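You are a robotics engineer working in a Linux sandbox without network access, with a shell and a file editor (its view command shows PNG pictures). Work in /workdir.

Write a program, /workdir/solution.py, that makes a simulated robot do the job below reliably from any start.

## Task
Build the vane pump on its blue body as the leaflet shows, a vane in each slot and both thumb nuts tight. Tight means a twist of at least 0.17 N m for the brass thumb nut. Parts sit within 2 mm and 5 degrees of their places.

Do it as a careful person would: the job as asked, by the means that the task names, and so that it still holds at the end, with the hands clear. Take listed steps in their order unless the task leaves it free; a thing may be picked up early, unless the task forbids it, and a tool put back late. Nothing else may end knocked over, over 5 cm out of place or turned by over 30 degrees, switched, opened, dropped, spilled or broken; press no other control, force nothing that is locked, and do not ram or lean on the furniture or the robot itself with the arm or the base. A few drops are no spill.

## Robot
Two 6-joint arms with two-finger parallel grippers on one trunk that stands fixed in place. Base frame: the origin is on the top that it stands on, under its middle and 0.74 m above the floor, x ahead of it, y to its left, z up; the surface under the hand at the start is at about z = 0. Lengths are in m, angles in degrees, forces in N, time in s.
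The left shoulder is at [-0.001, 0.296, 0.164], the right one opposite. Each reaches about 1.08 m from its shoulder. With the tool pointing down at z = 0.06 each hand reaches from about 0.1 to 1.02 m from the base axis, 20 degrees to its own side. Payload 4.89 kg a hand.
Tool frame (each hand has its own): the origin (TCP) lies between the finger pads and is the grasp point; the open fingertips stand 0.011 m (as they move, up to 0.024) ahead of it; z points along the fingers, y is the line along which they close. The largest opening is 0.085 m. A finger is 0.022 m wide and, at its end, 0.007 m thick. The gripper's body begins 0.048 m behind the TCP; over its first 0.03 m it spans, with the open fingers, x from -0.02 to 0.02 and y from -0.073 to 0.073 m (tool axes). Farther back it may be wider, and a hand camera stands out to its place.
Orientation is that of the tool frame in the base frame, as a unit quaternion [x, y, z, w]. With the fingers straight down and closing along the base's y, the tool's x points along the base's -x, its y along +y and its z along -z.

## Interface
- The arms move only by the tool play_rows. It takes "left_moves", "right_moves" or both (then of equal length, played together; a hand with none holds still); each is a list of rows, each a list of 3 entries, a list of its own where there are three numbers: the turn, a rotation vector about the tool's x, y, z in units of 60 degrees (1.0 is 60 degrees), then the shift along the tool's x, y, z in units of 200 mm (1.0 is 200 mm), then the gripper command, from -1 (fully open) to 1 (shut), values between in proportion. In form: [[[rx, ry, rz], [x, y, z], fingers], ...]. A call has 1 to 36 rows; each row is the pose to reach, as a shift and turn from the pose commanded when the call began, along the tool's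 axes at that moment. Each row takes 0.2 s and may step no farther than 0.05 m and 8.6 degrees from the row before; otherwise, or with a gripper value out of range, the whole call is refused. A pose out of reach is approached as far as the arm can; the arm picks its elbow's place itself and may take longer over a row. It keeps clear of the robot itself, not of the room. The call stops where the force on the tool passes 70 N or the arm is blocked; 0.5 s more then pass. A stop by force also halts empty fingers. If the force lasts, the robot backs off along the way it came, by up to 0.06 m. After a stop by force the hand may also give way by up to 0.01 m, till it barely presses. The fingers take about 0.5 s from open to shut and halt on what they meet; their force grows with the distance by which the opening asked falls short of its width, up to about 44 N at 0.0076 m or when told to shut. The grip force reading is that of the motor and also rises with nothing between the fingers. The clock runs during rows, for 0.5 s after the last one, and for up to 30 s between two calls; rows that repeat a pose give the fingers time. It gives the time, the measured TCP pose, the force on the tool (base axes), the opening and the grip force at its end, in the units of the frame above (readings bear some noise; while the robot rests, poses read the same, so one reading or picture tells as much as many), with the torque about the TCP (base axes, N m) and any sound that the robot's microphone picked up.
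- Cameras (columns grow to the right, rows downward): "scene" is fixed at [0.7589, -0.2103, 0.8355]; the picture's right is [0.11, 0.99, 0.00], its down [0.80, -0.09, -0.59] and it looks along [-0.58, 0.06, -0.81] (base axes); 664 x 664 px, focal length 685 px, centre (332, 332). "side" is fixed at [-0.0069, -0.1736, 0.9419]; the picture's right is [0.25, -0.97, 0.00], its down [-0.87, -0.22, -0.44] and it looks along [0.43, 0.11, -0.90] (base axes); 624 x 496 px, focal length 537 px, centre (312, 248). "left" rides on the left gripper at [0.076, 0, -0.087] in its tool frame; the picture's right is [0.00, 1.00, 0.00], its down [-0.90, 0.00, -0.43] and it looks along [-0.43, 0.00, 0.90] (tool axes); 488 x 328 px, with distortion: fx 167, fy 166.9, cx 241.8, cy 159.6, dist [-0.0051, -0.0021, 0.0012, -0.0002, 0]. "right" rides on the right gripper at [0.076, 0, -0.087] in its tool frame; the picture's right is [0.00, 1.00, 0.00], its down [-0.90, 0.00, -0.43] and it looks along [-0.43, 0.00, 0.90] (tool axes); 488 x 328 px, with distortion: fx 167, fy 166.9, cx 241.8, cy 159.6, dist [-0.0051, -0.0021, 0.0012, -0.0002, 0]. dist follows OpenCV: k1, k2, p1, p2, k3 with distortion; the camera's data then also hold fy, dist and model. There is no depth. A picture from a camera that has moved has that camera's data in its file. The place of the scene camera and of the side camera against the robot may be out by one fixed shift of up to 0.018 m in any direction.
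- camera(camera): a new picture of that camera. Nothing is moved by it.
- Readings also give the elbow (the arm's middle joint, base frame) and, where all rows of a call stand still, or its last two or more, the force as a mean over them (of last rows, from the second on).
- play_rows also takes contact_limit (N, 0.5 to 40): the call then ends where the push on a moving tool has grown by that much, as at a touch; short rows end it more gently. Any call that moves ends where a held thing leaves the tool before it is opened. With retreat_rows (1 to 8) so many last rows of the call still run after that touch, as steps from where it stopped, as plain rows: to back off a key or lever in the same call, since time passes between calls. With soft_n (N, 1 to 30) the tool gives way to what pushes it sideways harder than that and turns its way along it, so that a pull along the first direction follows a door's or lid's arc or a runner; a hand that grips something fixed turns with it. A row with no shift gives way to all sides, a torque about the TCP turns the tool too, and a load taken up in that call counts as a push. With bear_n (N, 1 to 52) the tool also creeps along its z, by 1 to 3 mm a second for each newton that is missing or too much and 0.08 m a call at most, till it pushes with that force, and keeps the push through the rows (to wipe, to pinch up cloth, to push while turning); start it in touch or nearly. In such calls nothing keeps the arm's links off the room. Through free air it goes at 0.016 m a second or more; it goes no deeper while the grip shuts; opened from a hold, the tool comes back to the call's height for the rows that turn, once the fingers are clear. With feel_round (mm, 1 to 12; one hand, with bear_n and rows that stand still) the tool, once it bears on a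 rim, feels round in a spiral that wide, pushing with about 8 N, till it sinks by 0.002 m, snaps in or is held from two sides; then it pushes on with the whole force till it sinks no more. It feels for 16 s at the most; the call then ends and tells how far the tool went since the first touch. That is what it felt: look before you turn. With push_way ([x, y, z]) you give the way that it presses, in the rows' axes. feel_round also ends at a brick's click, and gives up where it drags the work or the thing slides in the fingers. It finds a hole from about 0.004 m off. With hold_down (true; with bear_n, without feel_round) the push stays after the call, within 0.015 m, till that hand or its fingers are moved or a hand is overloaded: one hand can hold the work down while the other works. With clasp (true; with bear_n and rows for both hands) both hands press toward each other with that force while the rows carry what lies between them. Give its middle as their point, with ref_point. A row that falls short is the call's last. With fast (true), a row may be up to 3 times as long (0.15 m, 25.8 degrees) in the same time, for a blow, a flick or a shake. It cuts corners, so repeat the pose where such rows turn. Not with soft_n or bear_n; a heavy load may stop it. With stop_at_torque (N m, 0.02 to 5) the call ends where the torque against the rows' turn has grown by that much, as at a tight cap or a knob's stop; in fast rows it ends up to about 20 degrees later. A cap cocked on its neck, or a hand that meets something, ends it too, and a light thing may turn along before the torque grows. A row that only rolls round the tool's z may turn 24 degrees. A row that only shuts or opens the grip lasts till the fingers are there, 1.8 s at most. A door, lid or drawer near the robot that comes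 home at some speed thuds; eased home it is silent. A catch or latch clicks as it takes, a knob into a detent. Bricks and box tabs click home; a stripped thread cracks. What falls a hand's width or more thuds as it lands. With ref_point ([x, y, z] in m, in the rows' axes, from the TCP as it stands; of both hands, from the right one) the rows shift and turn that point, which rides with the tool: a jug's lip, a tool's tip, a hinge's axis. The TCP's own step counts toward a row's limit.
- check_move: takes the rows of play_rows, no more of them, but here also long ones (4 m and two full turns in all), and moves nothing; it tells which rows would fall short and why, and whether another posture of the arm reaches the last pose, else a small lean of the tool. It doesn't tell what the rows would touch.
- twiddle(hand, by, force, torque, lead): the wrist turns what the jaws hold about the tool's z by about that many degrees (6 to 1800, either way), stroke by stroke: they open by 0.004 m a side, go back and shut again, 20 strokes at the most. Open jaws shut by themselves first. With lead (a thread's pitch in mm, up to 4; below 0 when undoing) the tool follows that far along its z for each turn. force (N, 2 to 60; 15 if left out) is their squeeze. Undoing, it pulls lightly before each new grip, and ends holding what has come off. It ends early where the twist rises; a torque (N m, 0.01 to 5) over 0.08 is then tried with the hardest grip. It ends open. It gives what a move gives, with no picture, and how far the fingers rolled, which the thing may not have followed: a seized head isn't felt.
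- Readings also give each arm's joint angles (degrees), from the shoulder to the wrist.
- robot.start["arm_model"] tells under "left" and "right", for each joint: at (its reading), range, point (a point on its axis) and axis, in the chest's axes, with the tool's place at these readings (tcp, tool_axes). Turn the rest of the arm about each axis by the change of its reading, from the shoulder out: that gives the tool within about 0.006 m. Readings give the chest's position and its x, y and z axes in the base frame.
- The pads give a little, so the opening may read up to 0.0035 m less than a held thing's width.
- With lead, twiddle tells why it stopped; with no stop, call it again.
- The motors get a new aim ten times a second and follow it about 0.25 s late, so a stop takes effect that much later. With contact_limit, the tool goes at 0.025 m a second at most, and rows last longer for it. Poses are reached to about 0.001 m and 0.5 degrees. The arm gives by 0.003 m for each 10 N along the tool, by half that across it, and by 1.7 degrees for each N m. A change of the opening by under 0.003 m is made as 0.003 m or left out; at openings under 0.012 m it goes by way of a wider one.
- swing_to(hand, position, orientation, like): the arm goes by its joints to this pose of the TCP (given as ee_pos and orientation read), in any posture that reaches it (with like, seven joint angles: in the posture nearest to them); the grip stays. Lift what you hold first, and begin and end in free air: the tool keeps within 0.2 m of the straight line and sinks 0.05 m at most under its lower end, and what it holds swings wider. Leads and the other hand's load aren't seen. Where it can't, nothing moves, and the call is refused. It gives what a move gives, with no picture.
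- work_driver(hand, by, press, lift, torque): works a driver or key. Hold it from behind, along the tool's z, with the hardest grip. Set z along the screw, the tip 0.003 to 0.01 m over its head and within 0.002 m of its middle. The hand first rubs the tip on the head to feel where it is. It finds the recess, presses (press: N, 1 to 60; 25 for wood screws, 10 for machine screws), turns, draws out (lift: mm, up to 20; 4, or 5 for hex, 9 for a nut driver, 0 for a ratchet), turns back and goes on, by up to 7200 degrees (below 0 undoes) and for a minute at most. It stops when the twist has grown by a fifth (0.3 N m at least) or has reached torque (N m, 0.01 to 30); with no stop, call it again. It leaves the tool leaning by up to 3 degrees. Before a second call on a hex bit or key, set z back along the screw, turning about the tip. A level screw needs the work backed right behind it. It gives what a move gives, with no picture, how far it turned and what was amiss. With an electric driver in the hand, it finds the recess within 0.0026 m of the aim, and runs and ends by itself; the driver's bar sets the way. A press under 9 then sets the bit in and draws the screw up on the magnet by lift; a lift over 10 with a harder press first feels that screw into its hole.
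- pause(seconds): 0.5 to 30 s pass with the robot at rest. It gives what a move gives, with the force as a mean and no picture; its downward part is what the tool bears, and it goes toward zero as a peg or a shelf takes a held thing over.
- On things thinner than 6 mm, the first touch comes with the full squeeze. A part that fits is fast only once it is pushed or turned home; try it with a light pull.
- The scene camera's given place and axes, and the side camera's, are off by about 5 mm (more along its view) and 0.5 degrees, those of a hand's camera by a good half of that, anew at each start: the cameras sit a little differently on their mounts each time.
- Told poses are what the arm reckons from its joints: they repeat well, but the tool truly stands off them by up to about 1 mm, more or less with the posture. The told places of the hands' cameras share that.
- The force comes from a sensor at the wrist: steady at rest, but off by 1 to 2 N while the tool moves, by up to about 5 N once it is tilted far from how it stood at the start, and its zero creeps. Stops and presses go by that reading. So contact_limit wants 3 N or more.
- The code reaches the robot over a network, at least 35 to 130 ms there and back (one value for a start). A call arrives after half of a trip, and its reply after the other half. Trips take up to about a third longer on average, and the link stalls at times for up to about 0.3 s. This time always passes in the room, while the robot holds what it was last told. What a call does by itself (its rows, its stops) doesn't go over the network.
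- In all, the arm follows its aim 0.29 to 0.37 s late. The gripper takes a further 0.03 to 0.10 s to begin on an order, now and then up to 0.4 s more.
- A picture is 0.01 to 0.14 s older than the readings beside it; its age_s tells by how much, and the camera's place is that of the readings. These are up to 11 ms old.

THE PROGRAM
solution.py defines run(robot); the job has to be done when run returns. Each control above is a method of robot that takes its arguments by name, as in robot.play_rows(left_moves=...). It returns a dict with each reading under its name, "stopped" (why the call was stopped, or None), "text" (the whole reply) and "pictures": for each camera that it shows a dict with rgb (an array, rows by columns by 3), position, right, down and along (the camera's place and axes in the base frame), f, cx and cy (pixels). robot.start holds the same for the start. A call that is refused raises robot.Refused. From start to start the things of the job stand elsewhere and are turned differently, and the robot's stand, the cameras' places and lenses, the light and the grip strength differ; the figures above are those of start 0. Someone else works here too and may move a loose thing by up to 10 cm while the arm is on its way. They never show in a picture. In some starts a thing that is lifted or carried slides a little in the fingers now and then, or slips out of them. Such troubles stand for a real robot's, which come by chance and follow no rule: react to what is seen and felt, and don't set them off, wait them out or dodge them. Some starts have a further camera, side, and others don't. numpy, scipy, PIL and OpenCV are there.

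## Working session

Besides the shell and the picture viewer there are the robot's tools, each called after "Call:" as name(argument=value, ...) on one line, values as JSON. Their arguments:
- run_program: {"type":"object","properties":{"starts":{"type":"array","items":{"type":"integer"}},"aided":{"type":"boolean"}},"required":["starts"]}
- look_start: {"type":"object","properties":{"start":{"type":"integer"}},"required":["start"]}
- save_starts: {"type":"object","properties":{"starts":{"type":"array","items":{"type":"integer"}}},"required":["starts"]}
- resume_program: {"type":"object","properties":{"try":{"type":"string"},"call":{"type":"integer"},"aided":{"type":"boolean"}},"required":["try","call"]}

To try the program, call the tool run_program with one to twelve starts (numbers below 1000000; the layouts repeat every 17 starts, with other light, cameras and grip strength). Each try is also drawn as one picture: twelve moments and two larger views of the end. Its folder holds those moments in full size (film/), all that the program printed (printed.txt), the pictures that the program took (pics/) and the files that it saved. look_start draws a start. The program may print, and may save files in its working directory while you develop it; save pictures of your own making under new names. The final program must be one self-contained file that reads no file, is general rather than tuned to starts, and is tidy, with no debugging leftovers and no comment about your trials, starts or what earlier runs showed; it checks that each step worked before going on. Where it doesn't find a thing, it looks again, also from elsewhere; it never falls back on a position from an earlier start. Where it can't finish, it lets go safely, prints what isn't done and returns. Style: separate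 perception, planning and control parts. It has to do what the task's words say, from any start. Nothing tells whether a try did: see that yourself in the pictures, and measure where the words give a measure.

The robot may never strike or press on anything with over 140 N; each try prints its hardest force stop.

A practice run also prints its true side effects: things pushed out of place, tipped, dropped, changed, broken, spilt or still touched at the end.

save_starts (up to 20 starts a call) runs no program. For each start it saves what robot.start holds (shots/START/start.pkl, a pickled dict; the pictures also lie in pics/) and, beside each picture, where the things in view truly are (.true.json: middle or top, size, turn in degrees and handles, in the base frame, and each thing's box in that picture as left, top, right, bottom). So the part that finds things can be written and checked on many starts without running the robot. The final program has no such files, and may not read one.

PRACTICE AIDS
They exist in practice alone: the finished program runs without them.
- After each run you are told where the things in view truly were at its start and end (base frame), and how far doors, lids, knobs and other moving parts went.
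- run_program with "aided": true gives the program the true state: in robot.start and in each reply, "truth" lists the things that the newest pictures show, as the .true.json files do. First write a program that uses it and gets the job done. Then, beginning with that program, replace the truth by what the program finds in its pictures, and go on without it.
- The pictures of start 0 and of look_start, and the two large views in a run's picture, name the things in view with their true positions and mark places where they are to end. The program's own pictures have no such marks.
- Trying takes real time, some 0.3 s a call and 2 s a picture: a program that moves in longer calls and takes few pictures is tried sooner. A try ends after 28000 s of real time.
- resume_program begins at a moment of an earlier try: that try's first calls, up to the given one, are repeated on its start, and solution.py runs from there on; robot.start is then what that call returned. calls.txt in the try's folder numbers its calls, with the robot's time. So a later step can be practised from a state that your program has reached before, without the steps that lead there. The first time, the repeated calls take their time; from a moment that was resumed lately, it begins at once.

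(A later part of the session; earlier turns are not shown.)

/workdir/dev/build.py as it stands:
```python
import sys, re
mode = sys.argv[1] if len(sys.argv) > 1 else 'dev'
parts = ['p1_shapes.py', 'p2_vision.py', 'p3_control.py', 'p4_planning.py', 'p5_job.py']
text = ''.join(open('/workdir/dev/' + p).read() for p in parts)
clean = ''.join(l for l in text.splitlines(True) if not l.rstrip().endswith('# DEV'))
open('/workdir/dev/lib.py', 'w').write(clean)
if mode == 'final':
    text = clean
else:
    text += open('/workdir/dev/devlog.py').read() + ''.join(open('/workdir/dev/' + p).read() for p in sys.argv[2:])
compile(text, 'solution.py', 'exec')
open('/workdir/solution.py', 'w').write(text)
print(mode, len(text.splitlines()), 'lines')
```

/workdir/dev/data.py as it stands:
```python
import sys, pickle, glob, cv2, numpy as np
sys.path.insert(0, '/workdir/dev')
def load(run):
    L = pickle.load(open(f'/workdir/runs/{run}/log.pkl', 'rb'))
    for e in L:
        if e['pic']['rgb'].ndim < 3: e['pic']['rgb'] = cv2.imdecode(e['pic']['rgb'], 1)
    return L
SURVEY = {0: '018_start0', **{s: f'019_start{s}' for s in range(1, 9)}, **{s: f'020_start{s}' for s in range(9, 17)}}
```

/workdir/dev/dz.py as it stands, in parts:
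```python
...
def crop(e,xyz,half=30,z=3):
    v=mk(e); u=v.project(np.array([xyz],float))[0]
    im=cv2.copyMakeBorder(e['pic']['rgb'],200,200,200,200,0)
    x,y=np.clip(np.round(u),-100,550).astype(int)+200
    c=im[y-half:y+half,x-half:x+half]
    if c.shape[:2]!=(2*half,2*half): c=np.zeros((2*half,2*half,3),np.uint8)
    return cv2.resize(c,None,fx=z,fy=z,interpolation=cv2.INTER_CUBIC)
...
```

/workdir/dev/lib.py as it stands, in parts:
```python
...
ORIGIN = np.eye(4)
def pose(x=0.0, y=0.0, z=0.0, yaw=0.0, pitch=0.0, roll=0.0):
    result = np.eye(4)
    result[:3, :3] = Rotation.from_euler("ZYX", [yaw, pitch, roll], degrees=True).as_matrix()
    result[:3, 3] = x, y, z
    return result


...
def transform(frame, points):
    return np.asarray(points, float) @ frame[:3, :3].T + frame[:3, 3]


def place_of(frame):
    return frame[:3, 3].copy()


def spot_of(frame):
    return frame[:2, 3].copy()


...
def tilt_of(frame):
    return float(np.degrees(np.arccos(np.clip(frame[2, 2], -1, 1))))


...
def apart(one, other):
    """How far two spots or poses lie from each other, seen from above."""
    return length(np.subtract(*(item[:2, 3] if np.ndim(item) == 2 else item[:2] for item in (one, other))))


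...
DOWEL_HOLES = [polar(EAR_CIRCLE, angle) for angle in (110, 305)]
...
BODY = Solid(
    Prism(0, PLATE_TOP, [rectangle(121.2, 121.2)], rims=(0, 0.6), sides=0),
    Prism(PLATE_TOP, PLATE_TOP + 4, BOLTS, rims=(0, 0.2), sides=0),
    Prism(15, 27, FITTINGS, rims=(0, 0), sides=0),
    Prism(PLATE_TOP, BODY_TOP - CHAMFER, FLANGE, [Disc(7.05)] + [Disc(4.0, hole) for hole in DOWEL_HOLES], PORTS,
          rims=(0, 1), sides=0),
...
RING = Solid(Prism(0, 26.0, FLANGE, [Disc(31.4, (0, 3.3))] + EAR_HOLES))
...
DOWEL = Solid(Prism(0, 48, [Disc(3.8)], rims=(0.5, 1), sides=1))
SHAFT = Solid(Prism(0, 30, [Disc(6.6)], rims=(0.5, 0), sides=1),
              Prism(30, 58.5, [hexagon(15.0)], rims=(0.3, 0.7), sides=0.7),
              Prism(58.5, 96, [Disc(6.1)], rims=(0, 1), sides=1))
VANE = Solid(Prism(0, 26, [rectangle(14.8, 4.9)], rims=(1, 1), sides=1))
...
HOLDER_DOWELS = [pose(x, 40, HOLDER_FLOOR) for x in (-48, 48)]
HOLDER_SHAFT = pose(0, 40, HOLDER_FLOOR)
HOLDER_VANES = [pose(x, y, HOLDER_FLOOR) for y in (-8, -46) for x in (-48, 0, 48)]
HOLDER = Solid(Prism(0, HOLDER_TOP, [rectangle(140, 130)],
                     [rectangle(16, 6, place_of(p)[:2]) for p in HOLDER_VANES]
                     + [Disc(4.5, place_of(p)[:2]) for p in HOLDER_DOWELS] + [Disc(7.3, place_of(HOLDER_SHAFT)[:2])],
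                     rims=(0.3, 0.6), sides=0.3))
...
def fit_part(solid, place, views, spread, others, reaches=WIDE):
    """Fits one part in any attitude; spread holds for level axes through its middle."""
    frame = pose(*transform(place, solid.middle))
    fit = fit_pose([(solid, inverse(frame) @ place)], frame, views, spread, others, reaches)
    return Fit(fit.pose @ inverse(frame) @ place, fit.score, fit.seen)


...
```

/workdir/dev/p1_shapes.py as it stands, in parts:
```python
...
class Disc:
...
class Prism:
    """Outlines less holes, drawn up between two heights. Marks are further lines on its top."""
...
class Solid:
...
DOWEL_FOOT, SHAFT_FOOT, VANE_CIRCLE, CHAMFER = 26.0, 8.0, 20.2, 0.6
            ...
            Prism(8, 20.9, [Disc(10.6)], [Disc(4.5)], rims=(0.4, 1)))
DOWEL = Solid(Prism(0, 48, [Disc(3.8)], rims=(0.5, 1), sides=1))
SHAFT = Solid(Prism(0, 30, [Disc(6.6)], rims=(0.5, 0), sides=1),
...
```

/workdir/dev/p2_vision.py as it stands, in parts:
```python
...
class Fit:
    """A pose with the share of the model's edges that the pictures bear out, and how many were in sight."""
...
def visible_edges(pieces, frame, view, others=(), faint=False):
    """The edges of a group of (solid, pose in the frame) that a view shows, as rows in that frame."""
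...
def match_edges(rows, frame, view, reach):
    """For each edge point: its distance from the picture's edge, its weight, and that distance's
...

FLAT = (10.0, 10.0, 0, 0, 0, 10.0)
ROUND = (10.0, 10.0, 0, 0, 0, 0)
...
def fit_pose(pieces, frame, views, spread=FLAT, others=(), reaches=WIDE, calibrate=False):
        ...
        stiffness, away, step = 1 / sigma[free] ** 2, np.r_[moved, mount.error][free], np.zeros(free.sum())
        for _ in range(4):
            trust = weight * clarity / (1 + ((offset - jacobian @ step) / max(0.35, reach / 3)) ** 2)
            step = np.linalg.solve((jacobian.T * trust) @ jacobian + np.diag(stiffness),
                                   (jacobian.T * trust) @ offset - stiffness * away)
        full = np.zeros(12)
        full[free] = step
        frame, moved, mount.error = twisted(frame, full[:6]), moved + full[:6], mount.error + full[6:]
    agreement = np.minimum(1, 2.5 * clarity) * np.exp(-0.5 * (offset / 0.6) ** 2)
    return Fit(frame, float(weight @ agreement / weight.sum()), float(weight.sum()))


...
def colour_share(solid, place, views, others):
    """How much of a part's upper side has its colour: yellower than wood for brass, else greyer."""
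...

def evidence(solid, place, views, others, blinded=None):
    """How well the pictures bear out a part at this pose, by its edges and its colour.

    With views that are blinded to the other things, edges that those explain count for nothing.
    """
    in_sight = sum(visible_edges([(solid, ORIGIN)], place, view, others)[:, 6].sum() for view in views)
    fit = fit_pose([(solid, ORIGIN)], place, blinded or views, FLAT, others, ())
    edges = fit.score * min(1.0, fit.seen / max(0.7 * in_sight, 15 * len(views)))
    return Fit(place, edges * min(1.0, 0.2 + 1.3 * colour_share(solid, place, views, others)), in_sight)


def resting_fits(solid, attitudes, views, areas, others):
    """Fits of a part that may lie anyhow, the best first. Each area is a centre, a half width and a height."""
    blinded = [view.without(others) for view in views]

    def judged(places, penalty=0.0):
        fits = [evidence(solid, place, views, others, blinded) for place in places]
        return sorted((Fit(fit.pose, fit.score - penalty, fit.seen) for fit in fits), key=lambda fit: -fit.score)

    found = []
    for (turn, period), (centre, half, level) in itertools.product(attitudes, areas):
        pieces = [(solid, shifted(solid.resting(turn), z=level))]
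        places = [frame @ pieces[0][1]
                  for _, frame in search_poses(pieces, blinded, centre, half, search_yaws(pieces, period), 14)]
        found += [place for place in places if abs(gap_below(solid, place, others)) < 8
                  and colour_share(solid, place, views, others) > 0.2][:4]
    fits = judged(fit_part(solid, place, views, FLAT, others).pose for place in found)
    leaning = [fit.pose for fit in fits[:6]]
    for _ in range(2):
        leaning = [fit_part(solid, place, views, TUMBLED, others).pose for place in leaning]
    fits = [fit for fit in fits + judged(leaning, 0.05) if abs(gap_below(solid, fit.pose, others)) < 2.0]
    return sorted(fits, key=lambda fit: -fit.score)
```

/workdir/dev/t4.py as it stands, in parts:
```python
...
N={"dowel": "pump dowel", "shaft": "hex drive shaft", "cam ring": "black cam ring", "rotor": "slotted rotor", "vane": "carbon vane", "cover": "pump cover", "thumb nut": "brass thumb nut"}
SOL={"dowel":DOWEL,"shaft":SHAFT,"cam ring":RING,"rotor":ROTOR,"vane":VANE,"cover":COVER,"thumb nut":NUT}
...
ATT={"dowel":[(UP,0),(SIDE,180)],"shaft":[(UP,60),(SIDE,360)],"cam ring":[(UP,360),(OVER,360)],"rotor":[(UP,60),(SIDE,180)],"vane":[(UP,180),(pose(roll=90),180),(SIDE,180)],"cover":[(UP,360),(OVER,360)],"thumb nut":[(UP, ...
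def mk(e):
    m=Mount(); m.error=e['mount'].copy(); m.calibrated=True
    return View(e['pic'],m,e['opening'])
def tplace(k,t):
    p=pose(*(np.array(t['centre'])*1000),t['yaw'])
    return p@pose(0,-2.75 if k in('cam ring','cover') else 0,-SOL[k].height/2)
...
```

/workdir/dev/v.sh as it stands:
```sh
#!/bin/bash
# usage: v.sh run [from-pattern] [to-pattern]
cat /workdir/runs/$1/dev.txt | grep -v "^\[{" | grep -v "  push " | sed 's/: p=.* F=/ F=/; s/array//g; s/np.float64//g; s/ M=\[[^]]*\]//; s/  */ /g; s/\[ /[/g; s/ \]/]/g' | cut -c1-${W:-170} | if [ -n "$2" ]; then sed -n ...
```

```bash
cd /workdir/dev && W=240 ./v.sh 030_start1 | grep -v "check \| plan \|located\|shut\|opened\|before entry\|in hand\|inserted\|tried\|slot" | cut -c1-240 | head -170
```

```text
calibrated left 6 [290.13 -44.41 0.] [-90.01 0. 0.] 0.79 [3.2652 1.853 2.9444 -0.0032 0.0051 -0.0024]
kit [('[312.5 -203.85 0.] [-96.07 0. 0.]', 0.78), ('[258.78 -198.07 0.] [84.04 0. 0.]', 0.55)]
found rotor [(([181., 241.]), 0.91), (([253., -518.]), 0.38), (([347., -518.]), 0.33)]
found cover [(([411., 155.]), 0.83), (([274., 77.]), 0.37), (([293., 99.]), 0.28)]
found cam ring [(([278., 83.]), 0.8), (([274., 103.]), 0.27), (([306., -484.]), 0.26)]
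found thumb nut [(([465., -132.]), 0.91), (([243., -322.]), 0.9), (([259., -436.]), 0.44)]
found thumb nut [(([243., -322.]), 0.9), (([259., -436.]), 0.44), (([350., -529.]), 0.42)]
calibrated right 6 [289.11 -46.21 0.] [-90.1 0. 0.] 0.78 [3.7034 -1.1392 2.4539 -0.0012 0.0029 0.0021]
== dowel 1 
DROPPED dowel 1 0.13
 168.2 r TROUBLE injected drop F=[-0.1 -0.3 0.3] w=0.0 g=22.3 
== dowel 1 recover
 stock [356. -162.] [28, 29, 30]
 holder [311.61 -206.19 0.] [-95.99 0. 0.] 0.66
 271.2 r pressed, proud -1.43 F=[0.4 0.5 1.3] w=0.0 g=20.0 
 inspected 35 [0.18 0.01 0.] [-0. 0. 0.] 0.59 27 T d=[1. 0.7 0.] yaw=0 tilt=1
== dowel 2 
 352.5 r pressed, proud -1.05 F=[-0.1 0.6 1.5] w=0.0 g=19.7 
 inspected 40 [-0.07 0.07 0.] [-0. 0. 0.] 0.56 27 T d=[1.3 1.3 0.] yaw=0 tilt=1
== shaft 
DROPPED shaft 0.14
 371.4 r TROUBLE injected drop F=[-0.2 0. 0.1] w=0.0 g=24.6 
== shaft recover
 stock [351. -211.] [43, 44, 45]
 holder [312.48 -206.2 0.] [-96.08 0. 0.] 0.71
 433.2 r pressed, proud -0.76 F=[0.1 0.3 0.5] w=0.0 g=19.5 
 inspected 49 [-0.28 -0.13 0.] [0.24 0. 0.] 0.57 57 T d=[0.9 1.2 0.] yaw=2 tilt=0
== cam ring 
DROPPED cam ring 0.09
 455.4 r TROUBLE injected drop F=[-0.4 0.2 -0.2] w=0.0 g=23.0 
== cam ring recover
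 stock [277. 81.] [53, 54, 55]
 last cam ring [280. 81.] 0.77 1490
 499.7 r bearing 10 F=[-0.2 1. -5.4] w=80.1 g=29.7 
 501.6 r borne foot [-0.55 0.07 5.14] [0.19 -0.34 -0.32] F=[-0.4 0.3 -5.3] w=80.1 g=29.6 
 507.4 r bearing 12 F=[-0.2 1.3 -5.3] w=80.1 g=29.8 ['the right tool went since the first touch: [-0.0003, -0.0004, -0.0005]', 'stopped in row 10 (right hand): it sank and bears again, or is held from two sides; the commanded pose is now th
 509.2 r felt round foot [-0.16 0.18 -0.16] [0.08 -0.08 -0.07] F=[-0.8 0.5 -4.] w=80.1 g=29.9 
 527.3 r pressed, proud -0.37 F=[-0.4 0.3 -0.1] w=0.0 g=24.0 
 inspected 60 [0.17 0.41 0.] [-0.02 0. 0.] 0.73 372 T d=[1.1 1.2 0.] yaw=0 tilt=0
== rotor 
 575.8 r pressed, proud -0.66 F=[0. -0.1 3.3] w=0.0 g=20.0 
 inspected 65 [-0.02 0.13 0.] [-0.12 0. 0.] 0.87 192 T d=[0.9 1.2 0.] yaw=0 tilt=0
== vane 1 
DROPPED vane 1 0.17
 599.5 r TROUBLE injected drop F=[-0.2 0.3 0.3] w=0.0 g=21.7 
== vane 1 recover
 stock [309. -158.] [69, 70, 71]
 holder [312.27 -206.52 0.] [-96.18 0. 0.] 0.7
 last vane [309. -159.] 0.04 154
 fits vane [69, 70, 71] [([358, -216, 16], 90, (0.72), 198), ([351, -212, 16], 90, (0.33), 198), ([370, -214, 16], 90, (0.29), 198), ([236, -96, 10], 90, (0.17), 181)] T [([359, -215, 17], 90)]
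 fits vane [72, 73, 74] [([358, -216, 16], 90, (0.74), 159), ([362, -215, 16], 90, (0.46), 163), ([352, -211, 16], 90, 0.43, 157), ([353, -226, 27], 0, (0.26), 187)] T [([359, -215, 17], 90)]
 => [345.56 -218.21 16.45] [101.91 0. 90.] T d=[0.7 0.5 0.5] yaw=0 tilt=90
 697.4 r pressed, proud -0.25 F=[-0.6 -0.2 0.9] w=0.0 g=24.0 
 inspected 79 [0. 0.03 0.] [0.09 0. 0.] 0.58 23 T d=[0.9 0.4 0.] yaw=1 tilt=0
== vane 2 
 745.4 r pressed, proud -0.47 F=[0.1 -0.1 -0.1] w=0.0 g=24.0 
 inspected 84 [0.22 0.08 0.] [-0.02 0. 0.] 0.67 22 T d=[0.4 1.3 0.] yaw=0 tilt=0
== vane 3 
 790.7 r pressed, proud -0.26 F=[-0.6 0.2 0.9] w=0.0 g=24.4 
 inspected 89 [0.16 0.11 0.] [0.1 0. 0.] 0.53 17 T d=[0.4 1.1 0.] yaw=-1 tilt=0
== vane 4 
DROPPED vane 4 0.18
 813.6 r TROUBLE injected drop F=[-0.4 -0.2 0.7] w=0.0 g=23.3 
== vane 4 recover
 stock [267. -201.] [93, 94, 95]
 holder [312.54 -206.56 0.] [-96.15 0. 0.] 0.77
 last vane [266. -203.] 0.08 143
 fits vane [93, 94, 95] [([203, -197, 2], 90, 0.8, 201), ([288, -97, 15], 90, (0.12), 186), ([319, -107, 15], 90, (0.11), 198), ([238, -86, 68], 90, (0.11), 135)] T [([204, -195, 3], 90), ([359, -215, 17], 90)]
 fits vane [96, 97, 98] [([203, -197, 3], 88, 0.8, 182), ([203, -197, 3], 87, 0.79, 183), ([203, -196, 2], 90, 0.76, 181), ([207, -194, 2], 90, 0.45, 190)] T [([204, -195, 3], 90), ([359, -215, 17], 90)]
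 => [190.97 -202.36 2.74] [116.34 6.89 87.62] T d=[1.4 1.5 -0.3] yaw=1 tilt=90
 908.6 r pressed, proud -0.40 F=[-0.6 -0.2 0.6] w=0.0 g=23.4 
 inspected 103 [0.15 -0.08 0.] [-0.05 0. 0.] 0.6 20 T d=[0.9 1. 0.] yaw=1 tilt=0
== vane 5 
 pinches {'left': 75, 'right': 49} spots 8
 969.2 l set down [0.38 -0.36 -0.34] [-0.1 0.18 0.28] F=[-0.4 1.1 -1.] w=14.8 g=29.9 
 stock [400. -86.] [104, 105, 106]
 holder [313.27 -204.78 0.] [-96.12 0. 0.] 0.83
== vane 5 
 1031.3 l pressed, proud -0.70 F=[-0.9 1.3 0.8] w=0.0 g=23.9 
 inspected 111 [-0.11 -0.01 0.] [0.13 0. 0.] 0.58 20 T d=[-0.6 -0.7 0.] yaw=1 tilt=0
== vane 6 
 pinches {'left': 8, 'right': 11} spots 8
 1046.6 l TROUBLE the vane isn't between the fingers F=[-2.3 2.5 9.3] w=0.0 g=20.3 
== vane 6 recover
 stock [203. -197.] [112, 113, 114]
 holder [313.69 -204.54 0.] [-96.09 0. 0.] 0.84
 fits vane [112, 113, 114] [([208, -194, 2], 90, 0.82, 195), ([208, -194, 2], 88, 0.78, 195), ([226, -79, 15], 90, (0.25), 168), ([283, -84, 53], 0, 0.24, 64)] T [([208, -194, 3], 90)]
 fits vane [115, 116, 117] [([208, -194, 2], 90, 0.76, 181), ([208, -194, 2], 92, 0.72, 180), ([205, -201, 2], 90, 0.33, 190), ([201, -191, 2], 90, 0.25, 181)] T [([208, -194, 3], 90)]
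 => [196.3 -199.35 2.45] [115.53 0. 90.] T d=[-0. -0.3 0.5] yaw=-1 tilt=90
 pinches {'left': 88, 'right': 45} spots 8
 1133.2 l set down [0.34 0.1 0.46] [0.35 -0.31 0.18] F=[-0.6 1.5 1.7] w=14.5 g=30.0 
 stock [160. -124.] [118, 119, 120]
== vane 6 
 1192.5 l pressed, proud -0.48 F=[-0.9 0.9 0.9] w=0.0 g=24.0 
 inspected 125 [0.24 0.02 0.] [-0.02 0. 0.] 0.55 21 T d=[0.4 -0.5 0.] yaw=0 tilt=0
== cover 
 1239.0 l pressed, proud -0.55 F=[-0.3 0.8 1.] w=0.0 g=20.2 
 inspected 130 [0.34 -0.16 0.] [0.04 0. 0.] 0.77 292 T d=[-0.9 -0.6 0.6] yaw=0 tilt=0
== thumb nut 1 
DROPPED thumb nut 1 0.07
 1262.9 l TROUBLE injected drop F=[-0.1 0.3 0.6] w=0.0 g=24.3 
== thumb nut 1 recover
 stock [465. -132.] [134, 135, 136]
 holder [313.25 -205.03 0.] [-96.03 0. 0.] 0.84
 last thumb nut [465. -132.] 0.03 227
 fits thumb nut [134, 135, 136] [([401, -239, 10], 180, 0.84, 146), ([401, -239, 10], 180, 0.8, 146), ([402, -235, 10], 0, 0.55, 154), ([400, -245, 11], 90, 0.39, 155)] T [([243, -322, 11], 0), ([401, -239, 11], 180)]
 fits thumb nut [137, 138, 139] [([402, -238, 10], 180, 0.74, 187), ([402, -238, 11], 180, 0.69, 187), ([400, -239, 10], 0, 0.32, 191), ([407, -234, 11], 90, 0.28, 209)] T [([243, -322, 11], 0), ([401, -239, 11], 180)]
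 => [401.85 -238.27 20.9] [179.74 0. 180.] T d=[-0.9 -0.7 0.6] yaw=0 tilt=180
 1341.4 l TROUBLE the part slipped from the fingers F=[-0.3 0.7 -0.7] w=0.0 g=24.5 ['stopped in row 5 (left hand): the held thing left the tool; the commanded pose is now the measured one']
== thumb nut 1 recover
 stock [243. -322.] [143, 144, 145]
 holder [313.68 -204.6 0.] [-96.07 0. 0.] 0.84
 last thumb nut [245. -322.] 0.02 237
 fits thumb nut [143, 144, 145] [([204, -368, 11], 90, (0.54), 226), ([197, -367, 11], 90, (0.46), 213), ([207, -363, 10], 0, 0.42, 220), ([208, -363, 10], 6, 0.39, 221)] T [([202, -369, 10], 90), ([401, -239, 11], 180)]
 fits thumb nut [146, 147, 148] [([203, -369, 12], 90, 0.64, 190), ([202, -369, 11], 90, 0.62, 190), ([196, -363, 11], 81, 0.36, 204), ([211, -368, 11], 90, 0.3, 210)] T [([202, -369, 10], 90), ([401, -239, 11], 180)]
 => [195.89 -376.92 11.73] [98.8 89.55 48.64] T d=[-0.6 -0.1 -1.8] yaw=0 tilt=90
 pinches {'left': 67, 'right': 63} spots 8
 1423.7 l set down [0.19 0.01 -0.22] [-0. -0.23 0.11] F=[-0.3 0.3 0.7] w=21.3 g=29.6 
 stock [400. -84.] [149, 150, 151]
 holder [313.21 -204.8 0.] [-96.14 0. 0.] 0.84
== thumb nut 1 
 pinches {'left': 121, 'right': 111} spots 8
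 1473.7 l set down [0.71 -0.95 -0.11] [0.29 -0.3 0.35] F=[-0.7 0.9 2.3] w=21.9 g=30.1 
 stock [400. 116.] [152, 153, 154]
== thumb nut 1 
 pinches {'left': 43, 'right': 41} spots 8
 1529.0 l set down [-0. 0.66 -0.75] [0.22 0.02 0.18] F=[-0.9 0.9 0.5] w=21.9 g=30.1 
 stock [400. 116.] [155, 156, 157]
== thumb nut 1 
 1739.0 l screwed F=[-0.3 0.4 0.1] w=33.2 g=0.0 ['fingers rolled: 235.0', 'strokes: 5', 'stopped: the twist at the wrist rose to the torque asked for']
 1762.0 l pressed, proud -0.41 F=[0.2 0.4 1.1] w=0.0 g=22.5 
 inspected 162 [-0.25 0.21 0.] [0. 0. 0.] 0.76 64 T d=[0.3 -0.7 0.6] yaw=0 tilt=0
== thumb nut 2 
 pinches {'left': 40, 'right': 12} spots 8
 1816.6 r set down [0.14 1.21 3.76] [-0.13 -0.02 0.47] F=[-0.7 -0.2 1.4] w=21.9 g=29.9 
 stock [160. -244.] [163, 164]
 holder [312.74 -206.79 0.] [-96.11 0. 0.] 0.86
== thumb nut 2 
 2030.0 l screwed F=[-0.8 0.1 0.3] w=33.2 g=0.0 ['fingers rolled: 66.0', 'strokes: 2', 'stopped: the twist at the wrist rose to the torque asked for']
 2050.8 l pressed, proud -0.79 F=[-0.3 0.4 1.4] w=0.0 g=20.8 
 inspected 169 [0.21 0.08 0.] [-0. 0. 0.] 0.84 64 T d=[-0.5 -0.4 0.6] yaw=0 tilt=0
```

```bash
cd /workdir/dev && cat > t8.py <<'EOF'
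from dz import *
L=load('030_start5')
rows=[]
for idx,p in [((28,29,30,31,32,33),(289,-78,38)),((45,46,47,72,73,74),(289,-78,38)),((39,40,41,42,43,44),(263,-10,4)),((72,73,74,78,79,80),(-10,30,4))]:
    rows.append(np.hstack([crop(L[i],p,45,2) for i in idx]))
cv2.imwrite('/tmp/a.png',np.vstack(rows)[...,::-1])
EOF
python t8.py
```

```text
(no output)
```

View /tmp/a.png

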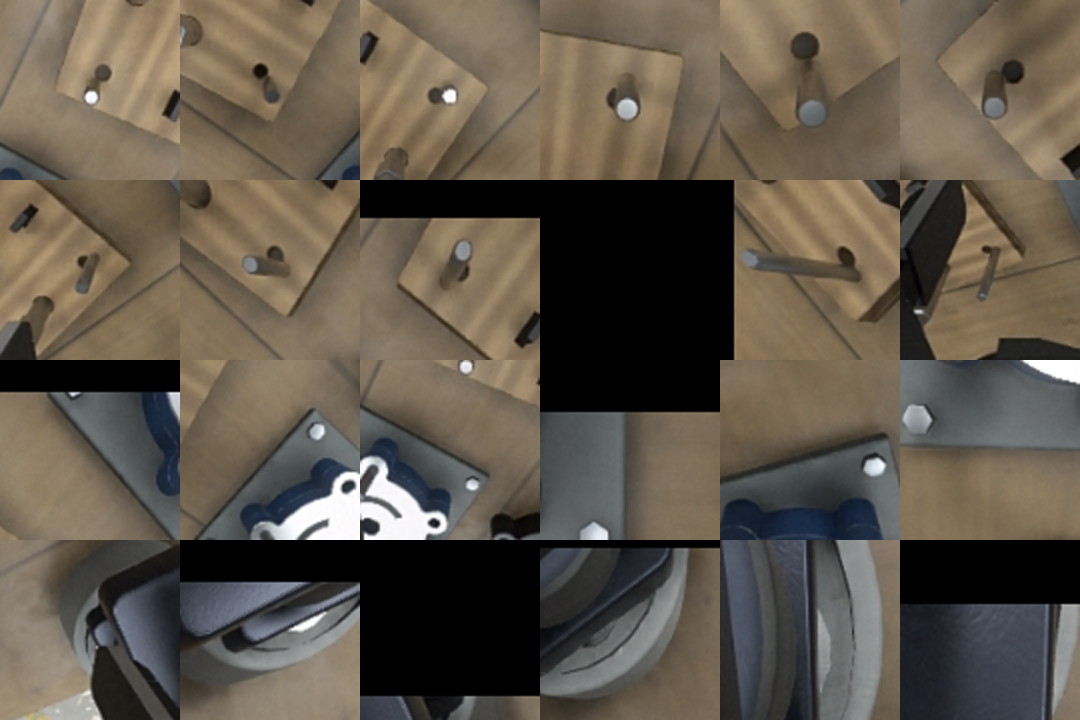

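```bash
cd /workdir/dev && cp p2_vision.py /tmp/p2_before.py && python - <<'EOF'
import re
s=open('p2_vision.py').read()
s=s.replace('''    agreement = np.minimum(1, 2.5 * clarity) * np.exp(-0.5 * (offset / 0.6) ** 2)
    return Fit(frame, float(weight @ agreement / weight.sum()), float(weight.sum()))
''','''    return Fit(frame, float(weight @ agreement(offset, clarity) / weight.sum()), float(weight.sum()))
''')
s=s.replace('''FLAT = (10.0, 10.0, 0, 0, 0, 10.0)''','''def agreement(offset, clarity):
    return np.minimum(1, 2.5 * clarity) * np.exp(-0.5 * (offset / 0.6) ** 2)


FLAT = (10.0, 10.0, 0, 0, 0, 10.0)''')
old=s[s.index('def evidence('):s.index('def resting_fits')]
new='''def evidence(solid, place, views, others, blinded=None):
    """How well the pictures bear out a part at this pose, by its edges and its colour.

    Its long sides count for little: any straight line can pass for them, and on upright steel they mirror the bench.
    With views that are blinded to the other things, edges that those explain count for nothing.
    """
    def edges(view):
        rows = visible_edges([(solid, ORIGIN)], place, view, others)
        rows[abs(rows[:, 5]) > 0.5, 6] *= SIDE_WEIGHT
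        return rows

    in_sight = sum(edges(view)[:, 6].sum() for view in views)
    borne_out = counted = 0.0
    for view in blinded or views:
        rows = edges(view)
        if len(rows):
            offset, weight, clarity, *_ = match_edges(rows, place, view, 1.2)
            borne_out, counted = borne_out + weight @ agreement(offset, clarity), counted + weight.sum()
    score = borne_out / max(counted, 0.7 * in_sight, FLOOR * len(views))
    return Fit(place, float(score * min(1.0, 0.2 + 1.3 * colour_share(solid, place, views, others))), in_sight)

import os
SIDE_WEIGHT=float(os.environ.get('SW',0.3)); FLOOR=float(os.environ.get('FL',15))

'''
s=s.replace(old,new)
open('p2_vision.py','w').write(s)
EOF
python build.py final
cat > t9.py <<'EOF'
from t4 import *
L=load('030_start5')
body={'right':pose(289.67,53.49,0,-89.98),'left':pose(290.4,55.42,0,-89.97)}
for idx,spot,half in [((28,29,30),(286,-87),160),((31,32,33),(288,-79),35),((39,40,41),(286,-87),160),((42,43,44),(265,-11),35),((45,46,47),(262,-9),160),((48,49,50),(288,-80),35),((60,61,62),(280,-97),160),((63,64,65),(255,-10),35),((72,73,74),(130,53),160),((78,79),(-28,37),35),((90,91,92),(130,-95),160),((94,95,96),(288,-80),35)]:
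    views=[mk(L[i]) for i in idx]; b=body[L[idx[0]]['side']]; holder=pose(253.5,-140.6,0,-81.9) if L[idx[0]]['side']=='right' else pose(254.3,-138.8,0,-81.9)
    others=[(BODY,b),(HOLDER,holder),(SHAFT,holder@HOLDER_SHAFT),(RING,pose(151,35,0,0))][:3]+[(VANE,holder@s) for s in HOLDER_VANES]
    others+=[(SOL[kk],tplace(kk,t)) for kk in ('cam ring','rotor','cover','thumb nut') for t in L[idx[-1]]['truth'] if t['name']==N[kk]]
    others+=[(DOWEL,holder@HOLDER_DOWELS[1])] if idx[0]<34 else [(DOWEL,b@pose(*DOWEL_HOLES[0],26))]
    spot=np.array(spot,float)
    areas=[(spot,half,0)]+[(spot,half,t) if half<sz else (spot_of(f),sz,t) for f,sz,t in [(holder,85,14),(b,70,7.5),(b,70,40)] if apart(f,spot)<half+sz]
    fits=resting_fits(DOWEL,ATT['dowel'],views,areas,others)
    print(idx,[(transform(f.pose,DOWEL.middle).round().astype(int).tolist(),round(tilt_of(f.pose)),round(f.score,2),round(f.seen)) for f in fits[:4]],flush=True)
EOF
(SW=0.3 FL=12 python t9.py > /tmp/o1.txt 2>&1 &) ; SW=0.15 FL=12 python t9.py > /tmp/o2.txt 2>&1; sleep 5; cat /tmp/o1.txt; echo; cat /tmp/o2.txt
```

```text
final 1837 lines
(28, 29, 30) [([288, -79, 38], 0, 0.4, 94), ([230, 24, 32], 0, 0.32, 62), ([279, 37, 64], 0, 0.16, 62), ([258, -10, 6], 80, 0.15, 90)]
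(31, 32, 33) [([288, -79, 38], 0, 0.37, 93), ([288, -79, 38], 1, 0.36, 93)]
(39, 40, 41) [([288, -80, 38], 0, 0.41, 94), ([229, 25, 32], 0, 0.36, 62), ([234, 8, 31], 8, 0.28, 53), ([233, 10, 32], 0, 0.27, 58)]
(42, 43, 44) [([267, -9, 4], 90, 0.29, 40), ([275, -9, 4], 90, 0.26, 39), ([286, 1, 44], 90, 0.23, 57), ([293, 8, 64], 0, 0.17, 37)]
(45, 46, 47) [([289, -80, 38], 0, 0.63, 94), ([272, 55, 44], 90, 0.15, 85), ([265, 85, 44], 90, 0.15, 58), ([274, -4, 11], 90, 0.13, 82)]
(48, 49, 50) [([288, -80, 38], 0, 0.36, 93)]
(60, 61, 62) [([288, -79, 38], 0, 0.45, 94), ([255, -10, 4], 92, 0.35, 53), ([202, 44, 22], 12, 0.34, 56), ([255, -10, 4], 93, 0.33, 54)]
(63, 64, 65) [([259, -6, 11], 90, 0.22, 77), ([270, -6, 11], 90, 0.2, 78), ([280, 19, 44], 90, 0.2, 77), ([281, -6, 11], 90, 0.18, 82)]
(72, 73, 74) [([289, -80, 38], 0, 0.68, 43), ([285, -77, 39], 11, 0.54, 60), ([283, -75, 38], 0, 0.44, 58), ([-17, 46, 4], 90, 0.29, 59)]
(78, 79) [([-21, 36, 23], 11, 0.4, 45), ([4, 28, 4], 90, 0.38, 50), ([-7, 28, 4], 90, 0.37, 50), ([-17, 28, 4], 90, 0.34, 49)]
(90, 91, 92) [([-33, -13, 4], 90, 0.41, 63), ([47, -4, 23], 4, 0.32, 62), ([47, -5, 24], 0, 0.32, 62), ([-25, -134, 23], 8, 0.29, 31)]
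(94, 95, 96) [([288, -79, 37], 1, 0.49, 68), ([288, -79, 38], 0, 0.41, 68), ([317, -95, 4], 90, 0.09, 42)]

(28, 29, 30) [([288, -79, 38], 0, 0.46, 75), ([230, 24, 32], 0, 0.34, 50), ([279, 37, 64], 0, 0.18, 50), ([280, 38, 65], 4, 0.12, 51)]
(31, 32, 33) [([288, -79, 38], 0, 0.43, 75), ([288, -79, 38], 1, 0.42, 75)]
(39, 40, 41) [([288, -80, 38], 0, 0.48, 75), ([229, 25, 32], 0, 0.39, 50), ([233, 10, 32], 0, 0.29, 46), ([234, 8, 31], 8, 0.27, 41)]
(42, 43, 44) [([286, 1, 44], 90, 0.2, 45), ([293, 8, 64], 0, 0.16, 30), ([267, -9, 4], 90, 0.15, 32), ([234, 21, 32], 0, 0.15, 70)]
(45, 46, 47) [([289, -80, 38], 0, 0.66, 75), ([265, 85, 44], 90, 0.13, 43), ([285, 33, 64], 0, 0.12, 75), ([246, 50, 64], 0, 0.11, 75)]
(48, 49, 50) [([288, -80, 38], 0, 0.41, 75)]
(60, 61, 62) [([288, -79, 38], 0, 0.51, 76), ([202, 44, 22], 12, 0.36, 46), ([206, 38, 24], 0, 0.34, 49), ([229, 22, 32], 0, 0.23, 51)]
(63, 64, 65) [([243, 2, 32], 0, 0.2, 72), ([256, 14, 64], 0, 0.19, 65), ([280, 19, 44], 90, 0.18, 59), ([255, 13, 64], 3, 0.17, 66)]
(72, 73, 74) [([285, -77, 39], 11, 0.48, 48), ([289, -80, 38], 0, 0.48, 32), ([283, -75, 38], 0, 0.38, 46), ([32, 26, 24], 0, 0.29, 66)]
(78, 79) [([-21, 36, 23], 11, 0.36, 34), ([-9, 37, 24], 0, 0.33, 50), ([-25, 38, 24], 0, 0.31, 34), ([4, 28, 4], 90, 0.3, 38)]
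(90, 91, 92) [([47, -4, 23], 4, 0.37, 50), ([47, -5, 24], 0, 0.36, 50), ([-33, -13, 4], 90, 0.31, 51), ([-11, -35, 25], 16, 0.31, 50)]
(94, 95, 96) [([288, -79, 37], 1, 0.55, 55), ([288, -79, 38], 0, 0.46, 55), ([317, -95, 4], 90, 0.05, 33)]
```

```bash
cd /workdir/dev && cat > t10.py <<'EOF'
from t4 import *
L=load('030_start5')
for idx in [(28,29,30),(31,32,33),(45,46,47)]:
    views=[mk(L[i]) for i in idx]
    f=fit_part(DOWEL,pose(288.3,-79.5,14),views,FLAT,[])
    print(place_of(f.pose), colour_share(DOWEL,f.pose,views,[]))
    for v in views:
        rows=visible_edges([(DOWEL,ORIGIN)],f.pose,v)
        off,w,c,*_=match_edges(rows,f.pose,v,1.2)
        top=rows[:,2]>47.9; foot=rows[:,2]<0.1; side=abs(rows[:,5])>.5
        print('  ',[(round(float(agreement(off,c)[m].mean()),2),round(float(c[m].mean()),2)) for m in (top,foot,side) if m.any()], off[top].round(1))
EOF
python t10.py
```

```text
[288.3873113  -79.30556994  14.        ] 1.0
   [(0.27, 1.0), (0.4, 0.5), (0.77, 1.0)] [-1.1 -1.  -0.8 -0.7 -0.7 -0.7 -0.9 -1.  -1.  -1.1 -1.1 -1.2 -1.3 -1.2 -1.2]
   [(0.67, 0.82), (0.44, 0.78), (0.94, 1.0)] [-0.4 -0.3 -0.2  0.2  0.3  0.3  0.1  0.  -1.3 -1.5  0.9 -1.7 -0.  -0.4 -0.5]
   [(0.57, 1.0), (0.53, 0.75), (0.37, 0.7)] [-1.3 -1.3 -1.1 -0.6 -0.1 -0.1 -0.1  0.1  0.  -0.5 -1.  -1.5  0.4  0.4 -1.4]
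[288.08360811 -79.46924021  14.        ] 1.0
   [(0.62, 0.93), (0.71, 1.0), (0.59, 0.82)] [-1.1 -0.7 -0.5 -0.5 -0.8 -1.1 -1.3 -1.7  0.1 -0.1  0.3 -0.   0.1  0.4  0.4]
   [(0.45, 0.65), (0.52, 0.62), (0.61, 0.81)] [ 0.2 -1.  -0.6 -0.5 -0.6 -1.   0.7 -1.7 -1.7 -1.7 -1.7 -0.7  0.5 -0.4 -0.1]
   [(0.53, 0.8), (0.56, 0.75), (0.56, 0.95)] [-1.2  1.   0.6  0.9 -1.2  0.3  0.2 -0.1 -0.1 -0.2 -0.1  0.4 -1.7 -1.7 -1.7]
[288.59641524 -79.75442995  14.        ] 1.0
   [(0.43, 0.73), (0.93, 1.0), (0.76, 1.0)] [-0.3 -0.   0.7 -1.2 -0.  -0.1 -1.2 -1.2 -1.2 -0.6 -0.7 -0.9 -1.1 -1.2 -0.9]
   [(0.63, 0.93), (0.74, 0.78), (0.82, 0.93)] [-0.   0.2  0.5 -1.  -0.7 -0.6 -0.6 -0.7 -1.4 -0.1 -0.2 -0.4 -0.5 -0.3 -1.6]
   [(0.62, 1.0), (0.94, 1.0), (0.64, 0.86)] [ 0.5 -1.1 -0.9 -0.9 -0.9 -1.  -1.   0.8  0.3  0.4  0.  -0.1  0.1  0.1  0.2]
```

```bash
cd /workdir/dev && python - <<'EOF'
s=open('p2_vision.py').read()
old=s[s.index('    def edges(view):\n        rows = visible_edges([(solid, ORIGIN)], place, view, others)'):s.index('import os')]
new='''    def tally(pictures):
        borne_out = counted = 0.0
        for view in pictures:
            rows = visible_edges([(solid, ORIGIN)], place, view, others)
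            if len(rows):
                rows[abs(rows[:, 5]) > 0.5, 6] *= SIDE_WEIGHT
                offset, weight, clarity, *_ = match_edges(rows, place, view, 1.2)
                borne_out, counted = borne_out + weight @ agreement(offset, clarity), counted + weight.sum()
        return borne_out, counted

    borne_out, in_sight = tally(views)
    borne_out, counted = tally(blinded) if blinded else (borne_out, in_sight)
    score = borne_out / max(counted, 0.7 * in_sight, FLOOR * len(views))
    return Fit(place, float(score * min(1.0, 0.2 + 1.3 * colour_share(solid, place, views, others))), in_sight)

'''
s=s.replace(old,new)
open('p2_vision.py','w').write(s)
s=open('p1_shapes.py').read()
s=s.replace('''DOWEL = Solid(Prism(0, 48, [Disc(3.8)], rims=(0.5, 1), sides=1))''','''DOWEL = Solid(Prism(0, 48, [Disc(3.3)], rims=(0.7, 1), sides=0),
              Prism(CHAMFER, 48 - CHAMFER, [Disc(3.85)], rims=(0, 0), sides=1))''')
open('p1_shapes.py','w').write(s)
EOF
python build.py final; python t10.py | cut -c1-100
(SW=0.3 FL=15 python t9.py > /tmp/o1.txt 2>&1 &) ; SW=0.5 FL=20 python t9.py > /tmp/o2.txt 2>&1; sleep 5; cat /tmp/o1.txt; echo; cat /tmp/o2.txt
```

```text
final 1838 lines
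[288.26335777 -78.8636469   14.        ] 1.0
   [(0.7, 1.0), (0.74, 1.0)] [-0.5 -0.6 -0.6 -0.6 -0.6 -0.7 -0.8 -0.6 -0.4 -0.3 -0.2 -0.2 -0.3 -0.3 
   [(0.73, 0.97), (0.76, 1.0)] [ 0.1  0.1  0.2  0.4  0.3  0.4  0.4  0.3 -0.2 -0.6 -0.9 -1.2  0.9  0.
   [(0.7, 1.0), (0.42, 0.68)] [-0.8 -1.  -0.9 -0.4 -0.1 -0.   0.   0.1  0.5  0.3 -0.1 -0.4 -0.8 -0.8
[287.95617351 -78.71438492  14.        ] 1.0
   [(0.59, 1.0), (0.7, 0.89)] [-0.2 -0.5 -0.8 -1.  -1.2 -1.2 -1.2 -1.1 -1.  -0.5 -0.3 -0.   0.1  0.1
   [(0.55, 0.99), (0.53, 0.86)] [-0.5 -0.6 -0.8 -1.1 -1.   0.7 -1.3 -1.1 -0.7 -0.7 -0.3 -0.4 -0.2 -0
   [(0.77, 1.0), (0.81, 0.92)] [-0.4  1.   0.5  0.5  0.2 -0.   0.3  0.5  1.  -0.6 -0.3 -0.1  0.1 -0.
[288.22589626 -79.36039796  14.        ] 1.0
   [(0.74, 0.8), (0.8, 1.0)] [ 0.2  0.6 -1.2 -1.2 -0.  -0.1  0.1 -1.2  0.2 -0.   0.  -0.2 -0.4 -0.4 
   [(0.5, 1.0), (0.84, 0.92)] [-0.7 -0.7 -0.7 -0.6 -0.7 -0.6 -0.6 -0.7 -0.8 -1.   0.7  0.8 -0.7 -0.5
   [(0.55, 1.0), (0.68, 0.81)] [-0.4 -0.4 -0.4 -0.6 -0.8 -1.1 -1.1 -0.9 -1.  -1.  -0.7 -0.5 -0.4 -0.
(28, 29, 30) [([288, -79, 38], 0, 0.67, 50), ([289, -79, 36], 1, 0.64, 50), ([289, -79, 38], 1, 0.63, 50), ([230, 24, 32], 0, 0.29, 45)]
(31, 32, 33) [([288, -79, 38], 1, 0.56, 52), ([288, -79, 38], 0, 0.52, 52)]
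(39, 40, 41) [([288, -79, 38], 0, 0.69, 50), ([288, -79, 37], 1, 0.65, 50), ([288, -79, 38], 1, 0.65, 50), ([230, 24, 32], 0, 0.29, 45)]
(42, 43, 44) [([265, -9, 4], 90, 0.23, 37), ([285, 2, 44], 90, 0.21, 45), ([252, -8, 11], 90, 0.2, 58), ([234, -3, 32], 0, 0.19, 57)]
(45, 46, 47) [([289, -80, 38], 0, 0.61, 57), ([271, 60, 44], 90, 0.2, 72), ([282, -5, 11], 90, 0.18, 67), ([267, 89, 44], 90, 0.16, 51)]
(48, 49, 50) [([288, -79, 38], 0, 0.48, 52), ([288, -79, 38], 1, 0.47, 52)]
(60, 61, 62) [([288, -79, 38], 0, 0.74, 51), ([288, -79, 38], 1, 0.7, 51), ([288, -79, 37], 1, 0.66, 51), ([255, -10, 4], 90, 0.28, 45)]
(63, 64, 65) [([256, 15, 64], 0, 0.26, 53), ([270, -6, 11], 90, 0.26, 65), ([281, 19, 44], 90, 0.25, 63), ([254, -6, 11], 90, 0.25, 62)]
(72, 73, 74) [([289, -79, 38], 0, 0.64, 42), ([285, -77, 36], 1, 0.38, 44), ([-3, 14, 4], 90, 0.37, 55), ([280, -73, 38], 0, 0.36, 54)]
(78, 79) [([-6, 38, 24], 0, 0.41, 34), ([-2, 40, 24], 10, 0.4, 37), ([-17, 28, 4], 90, 0.35, 41), ([2, 28, 4], 90, 0.34, 42)]
(90, 91, 92) [([-31, -15, 8], 103, 0.41, 51), ([-32, -13, 4], 90, 0.37, 53), ([46, -5, 24], 0, 0.36, 43), ([47, 2, 25], 16, 0.32, 39)]
(94, 95, 96) [([288, -79, 38], 0, 0.45, 35), ([288, -79, 38], 1, 0.44, 36), ([288, -79, 36], 2, 0.44, 36)]

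(28, 29, 30) [([288, -79, 38], 0, 0.54, 53), ([289, -79, 36], 1, 0.51, 53), ([289, -79, 38], 1, 0.5, 53), ([278, 5, 39], 88, 0.27, 81)]
(31, 32, 33) [([288, -79, 38], 1, 0.45, 57), ([288, -79, 38], 0, 0.44, 57)]
(39, 40, 41) [([288, -79, 38], 0, 0.55, 53), ([288, -79, 37], 1, 0.51, 53), ([288, -79, 38], 1, 0.51, 53), ([230, 24, 32], 0, 0.23, 54)]
(42, 43, 44) [([265, -9, 4], 90, 0.28, 48), ([252, -8, 11], 90, 0.24, 80), ([285, 2, 44], 90, 0.23, 60), ([252, -8, 12], 90, 0.19, 79)]
(45, 46, 47) [([289, -80, 38], 0, 0.61, 66), ([271, 60, 44], 90, 0.24, 94), ([282, -5, 11], 90, 0.22, 89), ([273, -4, 11], 90, 0.16, 91)]
(48, 49, 50) [([288, -79, 38], 0, 0.41, 57), ([288, -79, 38], 1, 0.39, 57)]
(60, 61, 62) [([288, -79, 38], 0, 0.61, 55), ([288, -79, 38], 1, 0.57, 55), ([288, -79, 37], 1, 0.54, 55), ([255, -10, 4], 90, 0.34, 56)]
(63, 64, 65) [([254, -6, 11], 90, 0.31, 85), ([270, -6, 11], 90, 0.29, 87), ([281, 19, 44], 90, 0.26, 86), ([281, -6, 11], 90, 0.25, 91)]
(72, 73, 74) [([289, -79, 38], 0, 0.64, 56), ([285, -77, 36], 1, 0.42, 58), ([-3, 14, 4], 90, 0.4, 68), ([280, -73, 38], 0, 0.39, 67)]
(78, 79) [([-17, 28, 4], 90, 0.4, 56), ([2, 28, 4], 90, 0.39, 57), ([-2, 40, 24], 10, 0.39, 41), ([-6, 38, 24], 0, 0.35, 37)]
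(90, 91, 92) [([-31, -15, 8], 103, 0.49, 66), ([-32, -13, 4], 90, 0.46, 67), ([-12, -28, 4], 90, 0.33, 66), ([-32, -32, 4], 90, 0.33, 67)]
(94, 95, 96) [([288, -79, 38], 0, 0.38, 39), ([288, -79, 38], 1, 0.37, 40), ([288, -79, 36], 2, 0.36, 40)]
```

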